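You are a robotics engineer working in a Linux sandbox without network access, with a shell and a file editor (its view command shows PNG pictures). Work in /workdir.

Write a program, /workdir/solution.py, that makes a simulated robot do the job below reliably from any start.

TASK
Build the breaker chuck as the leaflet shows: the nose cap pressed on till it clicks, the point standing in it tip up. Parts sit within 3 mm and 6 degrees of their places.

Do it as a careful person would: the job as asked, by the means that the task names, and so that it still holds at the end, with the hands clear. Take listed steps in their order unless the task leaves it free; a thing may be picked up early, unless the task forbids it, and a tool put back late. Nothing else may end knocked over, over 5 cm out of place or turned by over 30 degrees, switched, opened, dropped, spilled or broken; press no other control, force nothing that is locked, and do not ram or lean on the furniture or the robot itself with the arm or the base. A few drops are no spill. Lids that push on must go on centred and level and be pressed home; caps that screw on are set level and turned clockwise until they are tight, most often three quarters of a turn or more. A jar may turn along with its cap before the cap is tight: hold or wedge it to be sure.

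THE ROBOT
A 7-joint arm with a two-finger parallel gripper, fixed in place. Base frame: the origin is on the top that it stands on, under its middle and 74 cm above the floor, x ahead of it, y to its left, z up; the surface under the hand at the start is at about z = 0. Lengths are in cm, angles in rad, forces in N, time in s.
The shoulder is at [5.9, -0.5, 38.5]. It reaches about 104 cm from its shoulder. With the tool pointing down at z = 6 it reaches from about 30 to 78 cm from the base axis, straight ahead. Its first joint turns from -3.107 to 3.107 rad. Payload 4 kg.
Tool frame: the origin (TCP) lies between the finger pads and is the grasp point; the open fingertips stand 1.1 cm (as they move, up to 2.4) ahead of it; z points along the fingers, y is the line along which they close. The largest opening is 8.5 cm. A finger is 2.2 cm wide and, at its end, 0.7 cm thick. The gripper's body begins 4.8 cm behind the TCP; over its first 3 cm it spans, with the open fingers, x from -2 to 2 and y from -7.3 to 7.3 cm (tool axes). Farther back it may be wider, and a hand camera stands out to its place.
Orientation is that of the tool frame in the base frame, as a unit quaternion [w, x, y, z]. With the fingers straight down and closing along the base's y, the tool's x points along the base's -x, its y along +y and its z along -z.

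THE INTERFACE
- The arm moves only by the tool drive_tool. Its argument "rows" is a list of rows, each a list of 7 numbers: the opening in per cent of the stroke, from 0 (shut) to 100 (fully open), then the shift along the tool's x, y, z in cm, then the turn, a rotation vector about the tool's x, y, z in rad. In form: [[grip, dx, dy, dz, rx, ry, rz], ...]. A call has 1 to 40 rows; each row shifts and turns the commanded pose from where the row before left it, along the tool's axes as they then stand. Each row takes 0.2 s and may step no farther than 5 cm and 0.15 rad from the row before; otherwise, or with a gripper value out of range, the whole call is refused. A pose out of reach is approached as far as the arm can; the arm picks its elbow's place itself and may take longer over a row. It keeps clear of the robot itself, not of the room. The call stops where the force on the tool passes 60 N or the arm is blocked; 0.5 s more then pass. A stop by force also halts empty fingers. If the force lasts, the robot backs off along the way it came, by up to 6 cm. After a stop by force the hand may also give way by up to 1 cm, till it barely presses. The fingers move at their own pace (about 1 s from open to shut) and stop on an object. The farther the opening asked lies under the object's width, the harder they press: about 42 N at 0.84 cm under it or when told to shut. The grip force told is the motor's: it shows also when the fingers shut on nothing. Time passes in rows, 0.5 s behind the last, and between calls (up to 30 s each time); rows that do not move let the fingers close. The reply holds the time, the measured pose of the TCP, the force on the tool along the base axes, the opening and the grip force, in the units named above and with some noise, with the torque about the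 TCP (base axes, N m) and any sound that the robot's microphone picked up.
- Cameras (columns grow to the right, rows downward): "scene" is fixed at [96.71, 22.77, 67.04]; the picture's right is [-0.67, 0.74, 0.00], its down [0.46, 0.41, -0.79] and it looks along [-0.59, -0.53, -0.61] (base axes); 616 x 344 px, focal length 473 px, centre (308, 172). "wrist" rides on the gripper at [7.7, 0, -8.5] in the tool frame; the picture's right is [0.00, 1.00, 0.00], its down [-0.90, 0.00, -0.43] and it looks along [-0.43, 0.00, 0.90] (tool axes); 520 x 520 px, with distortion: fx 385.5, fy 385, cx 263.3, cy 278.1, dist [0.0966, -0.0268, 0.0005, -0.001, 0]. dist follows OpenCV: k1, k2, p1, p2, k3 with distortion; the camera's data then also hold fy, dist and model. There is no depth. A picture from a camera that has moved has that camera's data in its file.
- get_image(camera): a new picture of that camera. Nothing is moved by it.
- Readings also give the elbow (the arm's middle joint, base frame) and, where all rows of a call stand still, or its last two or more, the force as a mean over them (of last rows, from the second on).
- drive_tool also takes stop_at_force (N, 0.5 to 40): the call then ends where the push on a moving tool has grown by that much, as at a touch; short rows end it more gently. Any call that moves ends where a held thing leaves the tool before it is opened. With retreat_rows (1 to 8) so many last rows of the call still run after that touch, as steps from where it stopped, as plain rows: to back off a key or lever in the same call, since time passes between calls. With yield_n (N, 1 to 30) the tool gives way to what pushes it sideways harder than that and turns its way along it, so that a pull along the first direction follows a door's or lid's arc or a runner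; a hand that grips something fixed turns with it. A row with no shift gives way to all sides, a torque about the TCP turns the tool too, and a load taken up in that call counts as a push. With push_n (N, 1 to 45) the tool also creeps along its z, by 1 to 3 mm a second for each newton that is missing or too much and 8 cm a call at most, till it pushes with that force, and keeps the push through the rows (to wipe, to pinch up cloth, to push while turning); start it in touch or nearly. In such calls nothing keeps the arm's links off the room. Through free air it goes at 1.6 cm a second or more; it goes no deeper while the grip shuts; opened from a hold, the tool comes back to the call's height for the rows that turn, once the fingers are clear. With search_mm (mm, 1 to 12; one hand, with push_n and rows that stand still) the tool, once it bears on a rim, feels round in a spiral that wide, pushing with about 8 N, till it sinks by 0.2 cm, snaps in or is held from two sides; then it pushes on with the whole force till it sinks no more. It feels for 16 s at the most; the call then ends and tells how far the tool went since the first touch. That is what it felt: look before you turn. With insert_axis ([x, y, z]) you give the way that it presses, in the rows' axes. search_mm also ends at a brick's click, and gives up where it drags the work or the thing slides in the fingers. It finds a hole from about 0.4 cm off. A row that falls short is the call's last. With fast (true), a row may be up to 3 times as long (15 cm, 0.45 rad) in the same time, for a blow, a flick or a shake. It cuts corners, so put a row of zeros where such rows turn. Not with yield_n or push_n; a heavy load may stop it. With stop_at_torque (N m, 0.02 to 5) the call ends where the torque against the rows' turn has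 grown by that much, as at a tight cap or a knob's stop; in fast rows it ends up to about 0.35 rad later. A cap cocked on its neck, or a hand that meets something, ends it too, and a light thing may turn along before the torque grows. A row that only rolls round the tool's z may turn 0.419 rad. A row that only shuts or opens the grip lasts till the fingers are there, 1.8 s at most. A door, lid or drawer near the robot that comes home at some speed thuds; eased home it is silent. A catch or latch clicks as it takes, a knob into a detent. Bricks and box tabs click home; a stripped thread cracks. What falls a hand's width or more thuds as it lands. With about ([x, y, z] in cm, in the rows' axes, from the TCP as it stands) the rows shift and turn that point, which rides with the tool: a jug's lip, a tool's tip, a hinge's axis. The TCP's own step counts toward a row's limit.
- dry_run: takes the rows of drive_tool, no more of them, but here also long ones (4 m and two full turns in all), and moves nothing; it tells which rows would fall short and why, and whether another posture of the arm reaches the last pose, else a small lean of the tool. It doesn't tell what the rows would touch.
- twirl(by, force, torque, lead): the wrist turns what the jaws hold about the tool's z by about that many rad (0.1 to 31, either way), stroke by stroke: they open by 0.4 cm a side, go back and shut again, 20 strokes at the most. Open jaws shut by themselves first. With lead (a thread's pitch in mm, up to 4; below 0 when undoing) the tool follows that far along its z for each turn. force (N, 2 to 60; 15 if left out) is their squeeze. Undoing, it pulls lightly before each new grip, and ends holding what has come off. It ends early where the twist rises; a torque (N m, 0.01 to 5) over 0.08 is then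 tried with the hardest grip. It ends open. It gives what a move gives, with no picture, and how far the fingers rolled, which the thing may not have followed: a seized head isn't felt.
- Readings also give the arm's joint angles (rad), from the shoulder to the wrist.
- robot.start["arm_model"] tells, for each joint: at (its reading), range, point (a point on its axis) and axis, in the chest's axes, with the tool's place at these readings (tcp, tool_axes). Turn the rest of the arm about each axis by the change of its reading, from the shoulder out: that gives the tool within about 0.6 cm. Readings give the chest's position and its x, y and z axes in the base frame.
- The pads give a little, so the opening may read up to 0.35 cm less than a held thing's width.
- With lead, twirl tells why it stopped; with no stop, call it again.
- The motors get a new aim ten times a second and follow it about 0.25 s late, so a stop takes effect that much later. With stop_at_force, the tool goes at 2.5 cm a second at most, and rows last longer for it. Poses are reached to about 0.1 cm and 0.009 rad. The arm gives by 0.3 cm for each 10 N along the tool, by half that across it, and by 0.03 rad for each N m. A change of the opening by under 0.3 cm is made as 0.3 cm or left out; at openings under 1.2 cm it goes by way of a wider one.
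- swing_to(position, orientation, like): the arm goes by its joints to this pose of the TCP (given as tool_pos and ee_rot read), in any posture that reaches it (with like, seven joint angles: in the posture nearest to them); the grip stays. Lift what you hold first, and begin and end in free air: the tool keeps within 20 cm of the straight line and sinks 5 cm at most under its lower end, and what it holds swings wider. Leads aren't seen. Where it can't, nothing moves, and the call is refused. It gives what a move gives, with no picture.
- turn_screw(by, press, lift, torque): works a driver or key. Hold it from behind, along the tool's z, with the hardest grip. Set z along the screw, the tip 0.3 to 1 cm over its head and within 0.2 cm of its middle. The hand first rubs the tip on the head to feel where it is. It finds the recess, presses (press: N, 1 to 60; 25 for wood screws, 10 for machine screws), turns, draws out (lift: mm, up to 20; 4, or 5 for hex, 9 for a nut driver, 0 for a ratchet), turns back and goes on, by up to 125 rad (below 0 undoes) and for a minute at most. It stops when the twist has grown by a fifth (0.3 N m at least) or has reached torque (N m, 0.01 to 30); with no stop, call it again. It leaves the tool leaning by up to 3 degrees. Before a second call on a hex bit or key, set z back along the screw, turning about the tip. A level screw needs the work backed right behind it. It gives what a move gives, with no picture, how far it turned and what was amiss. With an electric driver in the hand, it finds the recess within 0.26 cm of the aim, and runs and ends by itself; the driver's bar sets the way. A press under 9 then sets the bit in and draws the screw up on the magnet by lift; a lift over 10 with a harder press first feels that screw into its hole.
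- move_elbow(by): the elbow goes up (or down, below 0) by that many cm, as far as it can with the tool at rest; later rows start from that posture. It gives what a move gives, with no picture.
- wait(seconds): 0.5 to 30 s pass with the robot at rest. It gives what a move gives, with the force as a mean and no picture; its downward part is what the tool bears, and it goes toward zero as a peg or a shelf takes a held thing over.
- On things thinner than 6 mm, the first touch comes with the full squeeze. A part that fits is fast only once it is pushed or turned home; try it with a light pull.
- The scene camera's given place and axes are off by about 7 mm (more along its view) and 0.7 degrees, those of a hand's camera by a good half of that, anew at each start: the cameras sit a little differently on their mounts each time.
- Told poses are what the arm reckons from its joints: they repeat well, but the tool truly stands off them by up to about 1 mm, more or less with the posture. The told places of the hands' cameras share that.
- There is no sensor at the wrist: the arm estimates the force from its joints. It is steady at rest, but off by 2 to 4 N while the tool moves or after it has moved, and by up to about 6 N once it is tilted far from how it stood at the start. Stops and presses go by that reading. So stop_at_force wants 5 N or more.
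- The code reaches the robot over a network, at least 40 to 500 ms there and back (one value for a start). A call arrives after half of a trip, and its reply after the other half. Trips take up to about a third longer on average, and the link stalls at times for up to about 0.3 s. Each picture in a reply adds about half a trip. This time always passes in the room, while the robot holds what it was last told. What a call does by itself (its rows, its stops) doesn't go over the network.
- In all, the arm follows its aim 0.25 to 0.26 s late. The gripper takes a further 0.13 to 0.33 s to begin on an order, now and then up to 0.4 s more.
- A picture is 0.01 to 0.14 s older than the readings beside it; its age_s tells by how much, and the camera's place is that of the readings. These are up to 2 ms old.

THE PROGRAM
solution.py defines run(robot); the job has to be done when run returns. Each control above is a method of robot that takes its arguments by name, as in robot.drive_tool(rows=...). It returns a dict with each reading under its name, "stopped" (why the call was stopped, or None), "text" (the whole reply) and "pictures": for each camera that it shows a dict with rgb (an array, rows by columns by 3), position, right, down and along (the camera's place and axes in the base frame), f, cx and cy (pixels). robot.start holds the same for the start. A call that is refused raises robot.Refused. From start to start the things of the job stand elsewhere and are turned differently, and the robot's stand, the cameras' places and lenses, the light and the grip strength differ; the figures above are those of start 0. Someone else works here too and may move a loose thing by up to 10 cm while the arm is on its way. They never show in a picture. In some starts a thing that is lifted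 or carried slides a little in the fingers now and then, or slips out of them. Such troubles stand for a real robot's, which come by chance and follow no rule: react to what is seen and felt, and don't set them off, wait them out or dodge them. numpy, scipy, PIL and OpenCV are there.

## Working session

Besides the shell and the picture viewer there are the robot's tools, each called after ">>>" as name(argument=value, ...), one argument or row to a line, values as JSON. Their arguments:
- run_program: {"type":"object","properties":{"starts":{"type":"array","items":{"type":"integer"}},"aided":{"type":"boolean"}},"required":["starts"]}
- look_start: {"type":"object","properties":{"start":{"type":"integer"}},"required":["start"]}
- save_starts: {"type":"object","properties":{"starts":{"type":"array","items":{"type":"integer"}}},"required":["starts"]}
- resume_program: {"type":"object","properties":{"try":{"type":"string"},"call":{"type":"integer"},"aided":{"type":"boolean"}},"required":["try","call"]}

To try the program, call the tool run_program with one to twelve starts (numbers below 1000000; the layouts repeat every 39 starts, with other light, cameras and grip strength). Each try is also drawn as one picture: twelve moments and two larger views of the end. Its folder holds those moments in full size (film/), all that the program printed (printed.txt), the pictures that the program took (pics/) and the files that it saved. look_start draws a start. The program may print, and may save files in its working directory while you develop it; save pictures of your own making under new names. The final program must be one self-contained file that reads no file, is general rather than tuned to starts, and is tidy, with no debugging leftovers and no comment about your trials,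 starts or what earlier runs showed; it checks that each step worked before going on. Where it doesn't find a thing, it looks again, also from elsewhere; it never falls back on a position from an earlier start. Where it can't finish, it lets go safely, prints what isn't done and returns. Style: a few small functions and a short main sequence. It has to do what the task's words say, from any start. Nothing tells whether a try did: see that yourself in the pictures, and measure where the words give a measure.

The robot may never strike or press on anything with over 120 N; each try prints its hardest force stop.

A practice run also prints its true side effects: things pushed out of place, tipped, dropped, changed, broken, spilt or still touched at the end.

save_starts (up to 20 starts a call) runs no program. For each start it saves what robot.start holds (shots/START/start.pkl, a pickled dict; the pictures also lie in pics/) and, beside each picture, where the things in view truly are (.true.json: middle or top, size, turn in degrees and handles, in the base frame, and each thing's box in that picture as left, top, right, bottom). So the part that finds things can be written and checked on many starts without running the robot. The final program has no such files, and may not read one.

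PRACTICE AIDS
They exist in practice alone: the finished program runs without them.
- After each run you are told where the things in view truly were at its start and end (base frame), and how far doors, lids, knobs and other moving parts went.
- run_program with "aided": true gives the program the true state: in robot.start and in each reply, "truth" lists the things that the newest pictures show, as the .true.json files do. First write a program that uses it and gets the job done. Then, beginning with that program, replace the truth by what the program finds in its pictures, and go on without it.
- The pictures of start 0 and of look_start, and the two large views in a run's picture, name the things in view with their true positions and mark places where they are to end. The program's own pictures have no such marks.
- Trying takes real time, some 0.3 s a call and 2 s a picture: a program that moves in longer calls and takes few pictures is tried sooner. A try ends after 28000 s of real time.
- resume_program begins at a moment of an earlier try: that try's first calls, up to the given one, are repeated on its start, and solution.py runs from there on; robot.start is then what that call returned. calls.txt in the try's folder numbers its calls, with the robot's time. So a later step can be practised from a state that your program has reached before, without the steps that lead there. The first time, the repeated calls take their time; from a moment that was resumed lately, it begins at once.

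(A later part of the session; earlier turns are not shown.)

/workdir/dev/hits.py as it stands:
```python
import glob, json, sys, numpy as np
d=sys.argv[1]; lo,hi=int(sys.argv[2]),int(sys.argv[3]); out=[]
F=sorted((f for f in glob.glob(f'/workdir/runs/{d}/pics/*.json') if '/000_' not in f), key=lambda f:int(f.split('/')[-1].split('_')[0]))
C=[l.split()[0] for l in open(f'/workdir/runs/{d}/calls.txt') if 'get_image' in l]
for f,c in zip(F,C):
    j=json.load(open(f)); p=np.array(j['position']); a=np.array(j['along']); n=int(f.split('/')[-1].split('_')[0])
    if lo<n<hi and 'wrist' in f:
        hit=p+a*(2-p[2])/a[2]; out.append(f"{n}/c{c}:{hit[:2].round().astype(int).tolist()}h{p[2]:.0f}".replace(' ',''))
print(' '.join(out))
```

View /workdir/view/a.png

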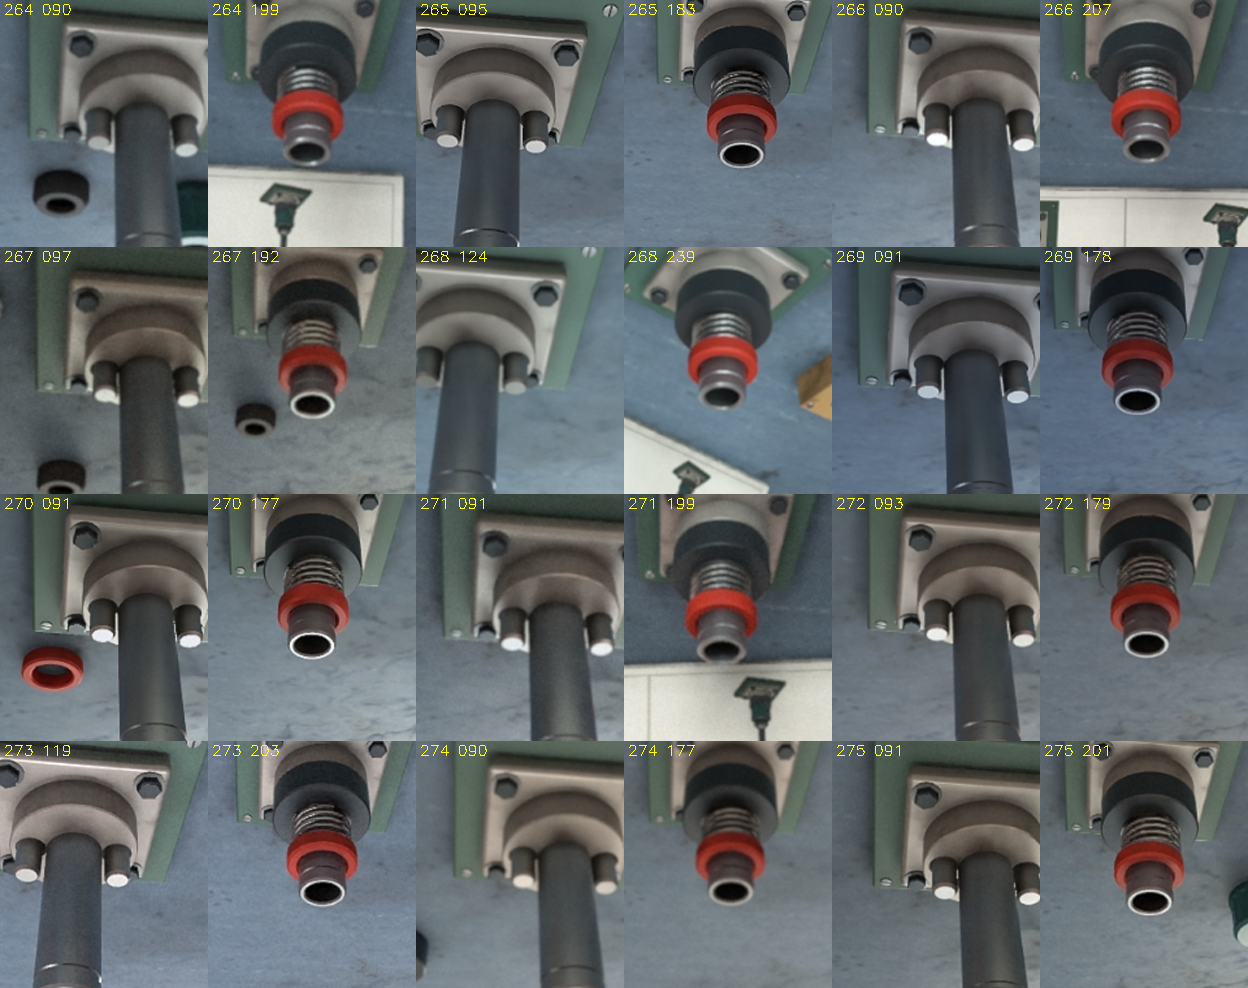

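>>> run_program(
  starts=[276,277,278,279,280,281,282,283,284,285,286,287],
)

```text
start 276: the program ran to its end; ended at 620 s after 317 calls; force stops 0; side effects: none; picture: runs/059_start276/film.png
truly, at the start (base frame, cm): locking roller middle [35.3, 35.6, 3.4], turned 9.0 degrees; locking roller middle [39.5, 36.3, 3.4], turned 9.0 degrees; locking ring middle [67.3, 34.9, 1.1], turned -68.0 degrees; coil spring middle [76.5, 33.4, 1.2], turned -7.0 degrees; buffer ring middle [58.1, 45.3, 0.6], turned 127.0 degrees; grip sleeve middle [82.7, 45.4, 2.0], turned -116.0 degrees; short breaker point middle [30.8, 34.9, 8.4], turned 9.0 degrees; rubber nose cap middle [23.9, 38.4, 0.9], turned 180.0 degrees; chuck leaflet middle [43.4, 63.3, 13.3], turned 2.0 degrees
truly, at the end (base frame, cm): locking ring middle [54.5, 34.7, 4.7], turned -60.0 degrees; grip sleeve middle [54.5, 34.5, 7.7], turned -2.0 degrees; short breaker point middle [54.5, 34.6, 14.0], turned -21.0 degrees; rubber nose cap middle [54.5, 34.6, 10.8], turned -123.0 degrees
Trying again: the first locking roller slipped in the fingers.
Trying again: the coil spring slipped in the fingers.
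The chuck is built.

start 277: the program ran to its end; ended at 414 s after 224 calls; force stops 0; side effects: none; picture: runs/059_start277/film.png
truly, at the start (base frame, cm): locking roller middle [36.0, 7.3, 3.4], turned -36.0 degrees; locking roller middle [39.4, 4.8, 3.4], turned -36.0 degrees; locking ring middle [77.2, -26.2, 1.1], turned 35.0 degrees; coil spring middle [63.9, -4.3, 1.2], turned 151.0 degrees; buffer ring middle [39.7, -19.9, 0.6], turned 159.0 degrees; grip sleeve middle [54.5, 5.1, 2.0], turned 127.0 degrees; short breaker point middle [32.3, 10.0, 8.4], turned -36.0 degrees; rubber nose cap middle [33.4, -2.8, 0.9], turned 5.0 degrees; chuck leaflet middle [69.2, 16.1, 13.3], turned -42.0 degrees
truly, at the end (base frame, cm): locking ring middle [48.9, -7.0, 4.7], turned 149.0 degrees; grip sleeve middle [48.9, -6.9, 7.7], turned 121.0 degrees; short breaker point middle [48.8, -7.0, 14.0], turned -110.0 degrees; rubber nose cap middle [48.9, -7.0, 10.7], turned 0.0 degrees; chuck leaflet middle [69.2, 16.1, 13.3], turned -42.0 degrees
The chuck is built.

start 278: the program ran to its end; ended at 637 s after 302 calls; force stops 0; side effects: none; picture: runs/059_start278/film.png
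truly, at the start (base frame, cm): locking roller middle [40.3, 30.6, 3.4], turned 9.0 degrees; locking roller middle [44.5, 31.3, 3.4], turned 9.0 degrees; locking ring middle [52.7, 39.9, 1.1], turned -30.0 degrees; coil spring middle [52.4, 19.8, 1.2], turned 119.0 degrees; buffer ring middle [63.7, 40.5, 0.6], turned 156.0 degrees; grip sleeve middle [70.2, 13.6, 2.0], turned -154.0 degrees; short breaker point middle [35.8, 29.9, 8.4], turned 9.0 degrees; rubber nose cap middle [43.1, 38.0, 0.9], turned 21.0 degrees
truly, at the end (base frame, cm): locking ring middle [59.6, 29.7, 4.7], turned -47.0 degrees; grip sleeve middle [59.5, 29.6, 7.7], turned -134.0 degrees; short breaker point middle [59.5, 29.6, 14.0], turned 38.0 degrees; rubber nose cap middle [59.5, 29.6, 10.7], turned 45.0 degrees
Trying again: the second locking roller slipped in the fingers.
Trying again: the second locking roller slipped in the fingers.
The chuck is built.

start 279: the program ran to its end; ended at 476 s after 252 calls; force stops 0; side effects: none; picture: runs/059_start279/film.png
truly, at the start (base frame, cm): locking roller middle [69.7, -20.6, 3.4], turned -171.0 degrees; locking roller middle [65.5, -21.3, 3.4], turned -171.0 degrees; locking ring middle [43.3, -32.0, 1.1], turned -4.0 degrees; coil spring middle [45.8, -9.6, 1.2], turned 141.0 degrees; buffer ring middle [22.5, -41.0, 0.6], turned -57.0 degrees; grip sleeve middle [25.0, -24.7, 2.0], turned -76.0 degrees; short breaker point middle [74.2, -19.9, 8.4], turned -171.0 degrees; rubber nose cap middle [86.5, -11.9, 0.9], turned 5.0 degrees
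truly, at the end (base frame, cm): locking ring middle [50.5, -19.6, 4.7], turned 20.0 degrees; grip sleeve middle [50.5, -19.7, 7.7], turned 8.0 degrees; short breaker point middle [50.4, -19.6, 14.0], turned -171.0 degrees; rubber nose cap middle [50.5, -19.6, 10.7], turned -107.0 degrees
The chuck is built.

start 280: the program ran to its end; ended at 623 s after 287 calls; force stops 0; side effects: none; picture: runs/059_start280/film.png
truly, at the start (base frame, cm): locking roller middle [56.8, 41.8, 3.4], turned -126.0 degrees; locking roller middle [54.3, 38.4, 3.4], turned -126.0 degrees; locking ring middle [47.0, 16.9, 1.1], turned -122.0 degrees; coil spring middle [36.5, 2.8, 1.2], turned -84.0 degrees; buffer ring middle [55.7, 27.2, 0.6], turned 129.0 degrees; grip sleeve middle [26.1, 29.5, 2.0], turned 90.0 degrees; short breaker point middle [59.5, 45.5, 8.4], turned -126.0 degrees; rubber nose cap middle [48.0, 46.8, 0.9], turned -69.0 degrees; chuck leaflet middle [64.2, 7.8, 13.3], turned -129.0 degrees
truly, at the end (base frame, cm): locking ring middle [42.5, 28.9, 4.7], turned -96.0 degrees; grip sleeve middle [42.5, 28.8, 7.7], turned 115.0 degrees; short breaker point middle [42.5, 28.9, 14.0], turned -124.0 degrees; rubber nose cap middle [42.5, 28.9, 10.7], turned -73.0 degrees
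Trying again: the first locking roller slipped in the fingers.
The chuck is built.

start 281: the program ran to its end; ended at 540 s after 277 calls; force stops 0; side effects: none; picture: runs/059_start281/film.png
truly, at the start (base frame, cm): locking roller middle [36.0, 14.4, 3.4], turned -36.0 degrees; locking roller middle [39.4, 11.9, 3.4], turned -36.0 degrees; locking ring middle [63.3, -7.5, 1.1], turned 93.0 degrees; coil spring middle [54.0, -15.2, 1.2], turned -111.0 degrees; buffer ring middle [70.7, -13.3, 0.6], turned -28.0 degrees; grip sleeve middle [45.0, -11.3, 2.0], turned -16.0 degrees; short breaker point middle [32.3, 17.1, 8.4], turned -36.0 degrees; rubber nose cap middle [38.6, 0.8, 0.9], turned 123.0 degrees; chuck leaflet middle [58.4, 27.3, 13.3], turned -49.0 degrees
truly, at the end (base frame, cm): locking ring middle [48.9, 0.1, 4.7], turned -129.0 degrees; grip sleeve middle [48.8, 0.2, 7.7], turned -10.0 degrees; short breaker point middle [48.9, 0.0, 14.0], turned -95.0 degrees; rubber nose cap middle [48.9, 0.1, 10.7], turned 136.0 degrees
Trying again: the locking ring slipped in the fingers.
Trying again: the locking ring isn't between the fingers.
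The chuck is built.

start 282: the program ran to its end; ended at 413 s after 222 calls; force stops 0; side effects: none; picture: runs/059_start282/film.png
truly, at the start (base frame, cm): locking roller middle [25.3, 25.6, 3.4], turned 9.0 degrees; locking ring middle [32.7, 38.0, 1.1], turned -167.0 degrees; coil spring middle [72.8, 24.8, 1.2], turned -80.0 degrees; buffer ring middle [44.3, 37.7, 0.6], turned 109.0 degrees; grip sleeve middle [81.1, 35.0, 2.0], turned -12.0 degrees; short breaker point middle [20.8, 24.9, 8.4], turned 9.0 degrees; rubber nose cap middle [59.4, 30.0, 0.9], turned 62.0 degrees
truly, at the end (base frame, cm): locking ring middle [44.5, 24.6, 4.7], turned 172.0 degrees; grip sleeve middle [44.5, 24.6, 7.7], turned 102.0 degrees; short breaker point middle [44.5, 24.6, 14.0], turned -87.0 degrees; rubber nose cap middle [44.5, 24.6, 10.7], turned 71.0 degrees; chuck leaflet middle [39.4, 55.3, 13.3], turned 6.0 degrees
The chuck is built.

start 283: the program ran to its end; ended at 465 s after 221 calls; force stops 0; side effects: none; picture: runs/059_start283/film.png
truly, at the start (base frame, cm): locking roller middle [30.3, 25.6, 3.4], turned 9.0 degrees; locking roller middle [34.5, 26.3, 3.4], turned 9.0 degrees; locking ring middle [77.8, 23.8, 1.1], turned 118.0 degrees; coil spring middle [64.8, 35.6, 1.2], turned 176.0 degrees; buffer ring middle [42.3, 37.3, 0.6], turned 4.0 degrees; grip sleeve middle [50.9, 11.8, 2.0], turned -172.0 degrees; short breaker point middle [25.8, 24.9, 8.4], turned 9.0 degrees; rubber nose cap middle [30.7, 5.9, 0.9], turned 106.0 degrees; chuck leaflet middle [41.6, 55.6, 13.3], turned 7.0 degrees
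truly, at the end (base frame, cm): locking ring middle [49.5, 24.6, 4.7], turned 157.0 degrees; grip sleeve middle [49.4, 24.6, 7.7], turned -178.0 degrees; short breaker point middle [49.5, 24.6, 14.0], turned -81.0 degrees; rubber nose cap middle [49.5, 24.6, 10.7], turned 56.0 degrees
The chuck is built.

start 284: the program ran to its end; ended at 557 s after 292 calls; force stops 0; side effects: none; picture: runs/059_start284/film.png
truly, at the start (base frame, cm): locking roller middle [36.0, 14.4, 3.4], turned -36.0 degrees; locking roller middle [39.4, 11.9, 3.4], turned -36.0 degrees; locking ring middle [81.2, -9.6, 1.1], turned 156.0 degrees; coil spring middle [42.6, 4.8, 1.2], turned 65.0 degrees; buffer ring middle [56.8, -15.2, 0.6], turned 41.0 degrees; grip sleeve middle [64.6, -3.8, 2.0], turned 70.0 degrees; short breaker point middle [32.3, 17.1, 8.4], turned -36.0 degrees; rubber nose cap middle [34.4, 0.0, 0.9], turned -146.0 degrees; chuck leaflet middle [64.2, 22.8, 13.3], turned -48.0 degrees
truly, at the end (base frame, cm): locking ring middle [48.9, 0.0, 4.7], turned 142.0 degrees; grip sleeve middle [48.9, 0.0, 7.7], turned 154.0 degrees; short breaker point middle [48.9, 0.1, 14.0], turned -111.0 degrees; rubber nose cap middle [48.9, 0.1, 10.7], turned -151.0 degrees
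Trying again: the locking ring slipped in the fingers.
Trying again: the locking ring isn't between the fingers.
Trying again: the coil spring slipped in the fingers.
The chuck is built.

start 285: the program ran to its end; ended at 515 s after 242 calls; force stops 0; side effects: none; picture: runs/059_start285/film.png
truly, at the start (base frame, cm): locking roller middle [34.5, 26.3, 3.4], turned 9.0 degrees; locking ring middle [61.4, 18.4, 1.1], turned -89.0 degrees; coil spring middle [40.3, 17.3, 1.2], turned 178.0 degrees; buffer ring middle [44.6, 36.2, 0.6], turned -87.0 degrees; grip sleeve middle [73.7, 13.3, 2.0], turned -152.0 degrees; short breaker point middle [25.8, 24.9, 8.4], turned 9.0 degrees; rubber nose cap middle [61.2, 30.5, 0.9], turned -171.0 degrees; chuck leaflet middle [42.4, 54.3, 13.3], turned 7.0 degrees
truly, at the end (base frame, cm): locking ring middle [49.5, 24.7, 4.7], turned -48.0 degrees; grip sleeve middle [49.6, 24.7, 7.7], turned -114.0 degrees; short breaker point middle [49.5, 24.6, 14.0], turned -81.0 degrees; rubber nose cap middle [49.5, 24.6, 10.7], turned -146.0 degrees
Trying again: the nose cap isn't between the fingers.
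The chuck is built.

start 286: the program ran to its end; ended at 477 s after 242 calls; force stops 0; side effects: none; picture: runs/059_start286/film.png
truly, at the start (base frame, cm): locking roller middle [20.6, 69.7, 3.4], turned -81.0 degrees; locking roller middle [21.3, 65.5, 3.4], turned -81.0 degrees; locking ring middle [5.8, 37.5, 1.1], turned -8.0 degrees; coil spring middle [27.3, 43.5, 1.2], turned -146.0 degrees; buffer ring middle [42.4, 22.4, 0.6], turned 129.0 degrees; grip sleeve middle [25.3, 33.6, 2.0], turned -33.0 degrees; short breaker point middle [19.9, 74.2, 8.4], turned -81.0 degrees; rubber nose cap middle [28.6, 60.0, 0.9], turned -56.0 degrees
truly, at the end (base frame, cm): locking ring middle [19.7, 50.5, 4.7], turned 1.0 degrees; grip sleeve middle [19.7, 50.5, 7.7], turned 21.0 degrees; short breaker point middle [19.6, 50.5, 14.0], turned -81.0 degrees; rubber nose cap middle [19.6, 50.5, 10.7], turned -48.0 degrees; chuck leaflet middle [49.5, 62.0, 13.3], turned -80.0 degrees
The chuck is built.

start 287: the program ran to its end; ended at 440 s after 227 calls; force stops 0; side effects: none; picture: runs/059_start287/film.png
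truly, at the start (base frame, cm): locking ring middle [56.8, 28.0, 1.1], turned 62.0 degrees; coil spring middle [65.0, 43.3, 1.2], turned 148.0 degrees; buffer ring middle [53.3, 38.6, 0.6], turned 163.0 degrees; grip sleeve middle [76.0, 45.4, 2.0], turned -102.0 degrees; short breaker point middle [20.8, 29.9, 8.4], turned 9.0 degrees; rubber nose cap middle [25.5, 38.6, 0.9], turned 6.0 degrees
truly, at the end (base frame, cm): locking ring middle [44.6, 29.6, 4.7], turned 26.0 degrees; grip sleeve middle [44.5, 29.5, 7.7], turned 162.0 degrees; short breaker point middle [44.5, 29.6, 14.0], turned -66.0 degrees; rubber nose cap middle [44.5, 29.6, 10.7], turned -1.0 degrees
The chuck is built.
```

```bash
cd /workdir && python dev/hits.py 058_start264 195 240; python dev/sheet.py 059
```

```text
199/c166:[52,43]h27 203/c169:[63,23]h22 210/c176:[62,23]h40 214/c179:[60,17]h24 217/c182:[60,17]h24 221/c185:[61,18]h22 225/c189:[63,18]h14 229/c193:[61,18]h22 233/c196:[54,34]h29 235/c198:[54,35]h26
```

View /workdir/view/a.png

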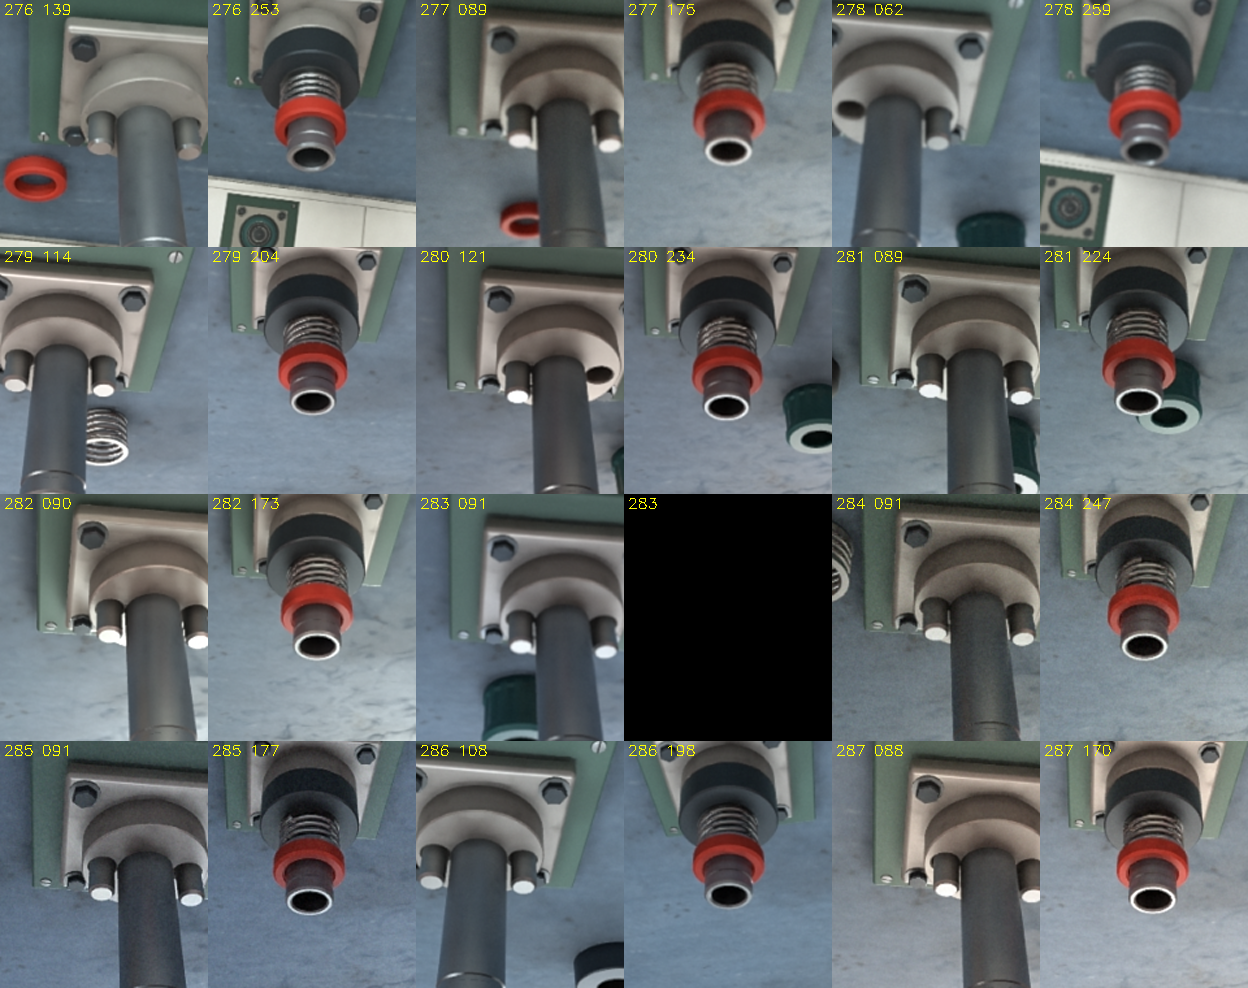

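```bash
cd /workdir && python dev/hits.py 059_start278 140 200; echo; python dev/hits.py 059_start280 121 175; echo; python dev/hits.py 059_start283 150 190; cat dev/pp.py; grep -il "snap\|click" runs/059_start276/* 2>/dev/null
```

```text
146/c116:[64,5]h22 154/c123:[64,5]h22 159/c126:[74,32]h20 162/c129:[59,29]h10 174/c140:[58,27]h19 178/c143:[53,41]h21 182/c147:[54,42]h13 186/c151:[53,41]h21 189/c154:[59,29]h28 192/c156:[60,30]h25

126/c97:[58,46]h20 133/c104:[58,46]h20 137/c107:[45,33]h24 140/c110:[41,27]h14 151/c119:[39,28]h19 155/c123:[47,16]h21 160/c127:[46,14]h13 164/c131:[47,16]h21 167/c134:[42,30]h28 169/c136:[42,29]h25

153/c124:[44,40]h11 157/c128:[44,36]h19 161/c131:[49,21]h27 163/c133:[50,22]h23 172/c141:[51,17]h27 176/c145:[50,13]h22 181/c149:[50,14]h14 185/c153:[50,12]h22 188/c156:[50,24]h29
"""pp.py NCOLS SCALE run:n,n  (picture numbers)"""
import sys, cv2, json, numpy as np
T=[]; k=float(sys.argv[2])
for a in sys.argv[3:]:
    d,ns=a.split(':')
    for n in ns.split(','):
        f=f'/workdir/runs/{d}/pics/{int(n):03d}_wrist'
        im=cv2.resize(cv2.imread(f+'.png'),None,fx=k,fy=k,interpolation=cv2.INTER_AREA)
        j=json.load(open(f+'.json'))
        cv2.putText(im,f"{d[-3:]} {n} {[round(v) for v in j['position']]}",(3,14),0,0.45,(0,255,255),1); T.append(im)
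c=int(sys.argv[1])
while len(T)%c: T.append(0*T[0])
cv2.imwrite('/workdir/view/a.png',np.vstack([np.hstack(T[i:i+c]) for i in range(0,len(T),c)]))
runs/059_start276/solution.py
```

```bash
cd /workdir && python dev/pp.py 3 0.8 059_start278:174 059_start280:151 059_start283:172 058_start264:203,210,214
```

```text
(no output)
```

View /workdir/view/a.png

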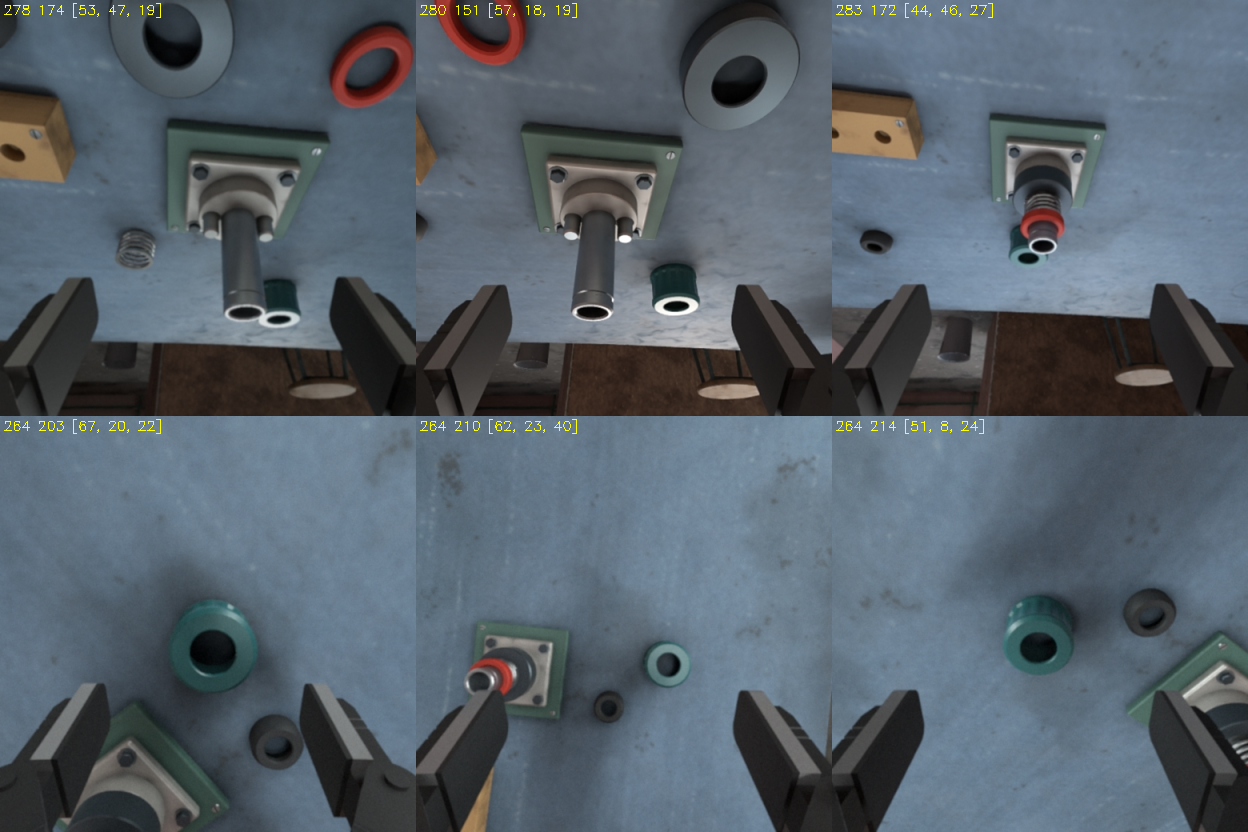

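View /workdir/runs/059_start276/film.png

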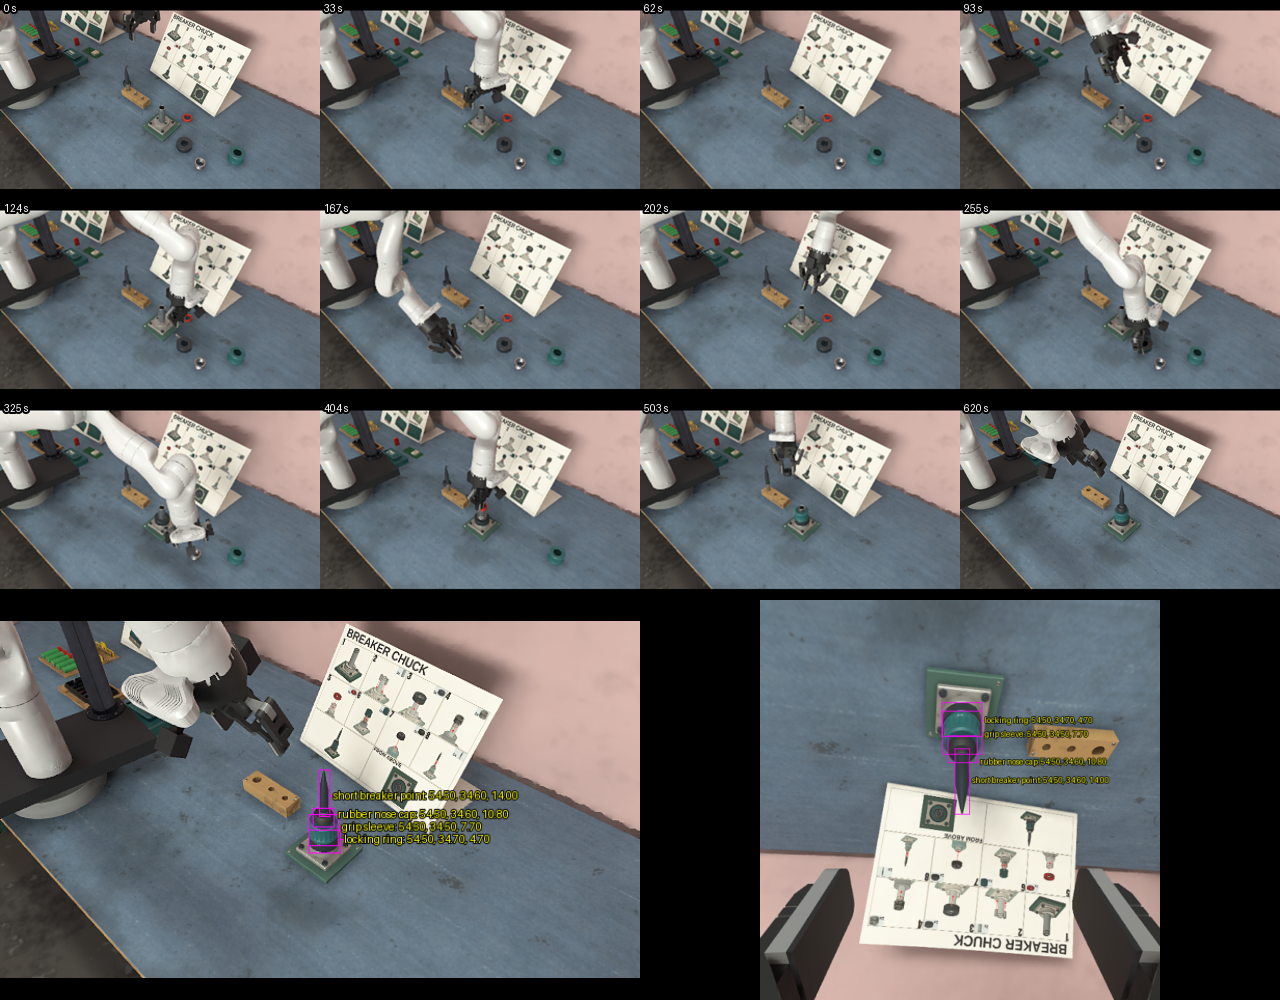

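```bash
cd /workdir && cmp solution.py final_v10.py && cmp solution.py runs/059_start287/solution.py && echo same; grep -n "print(" solution.py; grep -n "#" solution.py | grep -v -- "-----" | cut -c1-150; python -m pyflakes solution.py 2>&1 | head; grep -h "Trying" runs/05[89]_start*/printed.txt | sort | uniq -c; grep -l slipped runs/05[89]_start*/printed.txt | wc -l
```

```text
same
1479:            print(f"Trying again: {setback}.")
1518:        print("The chuck is built.")
1520:        print(f"Stopped: {setback}. Not done: {', '.join(part.name for part in to_do)}.")
112:    taper: float = 0.0      # loss of radius for each cm of height
170:    yaw_span: float = 0.0       # half the turn about the vertical after which it looks the same
191:# Colours are log(red/green), log(blue/green) and log(brightness), all relative to the bench.
231:    width: float                # between the finger pads
232:    low: float                  # how far over its foot the fingertips end
233:    tilts: tuple = (12, 0, 24, 36, 44, 52, 60, -12, -24, -36)      # of the tool in degrees, the best first
234:    squeeze: float = 1.0        # how far under the width the fingers are told to shut
235:    spare: float = 2.0          # how far over the width they open
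236:    offset: float = 0.0         # of the TCP from the part's axis, along the line of closing
237:    bite: float = 2.0           # how far past the axis the pads may reach
238:    drop: float | None = 0.0    # how far over its seat it is let go; None if the grip only serves to carry
239:    endwise: bool = False       # the pads are on its ends; `low` is then told as if it lay on its side
251:    grips: list                 # for when it stands, the best first
252:    side_grips: list            # for when it lies
253:    seat: float                 # height of its foot when it is in place
254:    entry: float = TUBE_TOP     # height of the rim that its foot has to pass
255:    two_way: bool = False       # both ends are alike
256:    in_rack: tuple = ()         # the place of its foot in the rack
260:        # how it may rest on the bench, and how else it may come to rest: on or in the rack, or leaning
375:        self.steel = np.minimum(warm, (0.65 - warmth) / 0.2).clip(0, 1)     # 0 on the bench and on the rack
652:CAMERA = pose([7.68, 0, -8.48], -0.4443 * Y) @ pose(turn=np.pi / 2 * Z)     # in the tool's frame
896:SURE, LIKELY, POSSIBLE = 0.58, 0.45, 0.35       # merits of a find
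897:WORKSPACE = np.array([40, 10]), 70      # middle and radius of a disc that covers the bench before the robot
1089:            # the scene camera errs for all things much as it does for the spindle
1105:ABOVE = 8.0     # height from which the hand looks at a part before it takes it
1183:                cost += 25      # a ring that leans is better put down flat before it is taken by its wall
1220:    # steel can mirror something dark, so clear edges at the known place count without the colours
1229:        # the search leaves out the part's own seat, so that is the next place to look
1303:        # the finger in its bore centres the ring, and that finger's tip limits how far down it can be brought
1335:        # the bench strips off a ring that clings to the finger in its bore
1353:        # this picture and the survey count alike
1410:    # the bare end of the tube has edges much like the cap's
python3.13: No module named pyflakes
      1 Trying again: the buffer ring isn't between the fingers.
      1 Trying again: the buffer ring slipped in the fingers.
      3 Trying again: the coil spring slipped in the fingers.
      1 Trying again: the fingers met something at the grip sleeve.
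      1 Trying again: the first locking roller isn't where it was thought to be.
      3 Trying again: the first locking roller slipped in the fingers.
      2 Trying again: the locking ring isn't between the fingers.
      3 Trying again: the locking ring slipped in the fingers.
      2 Trying again: the nose cap isn't between the fingers.
      1 Trying again: the point slipped in the fingers.
      2 Trying again: the second locking roller slipped in the fingers.
10
```

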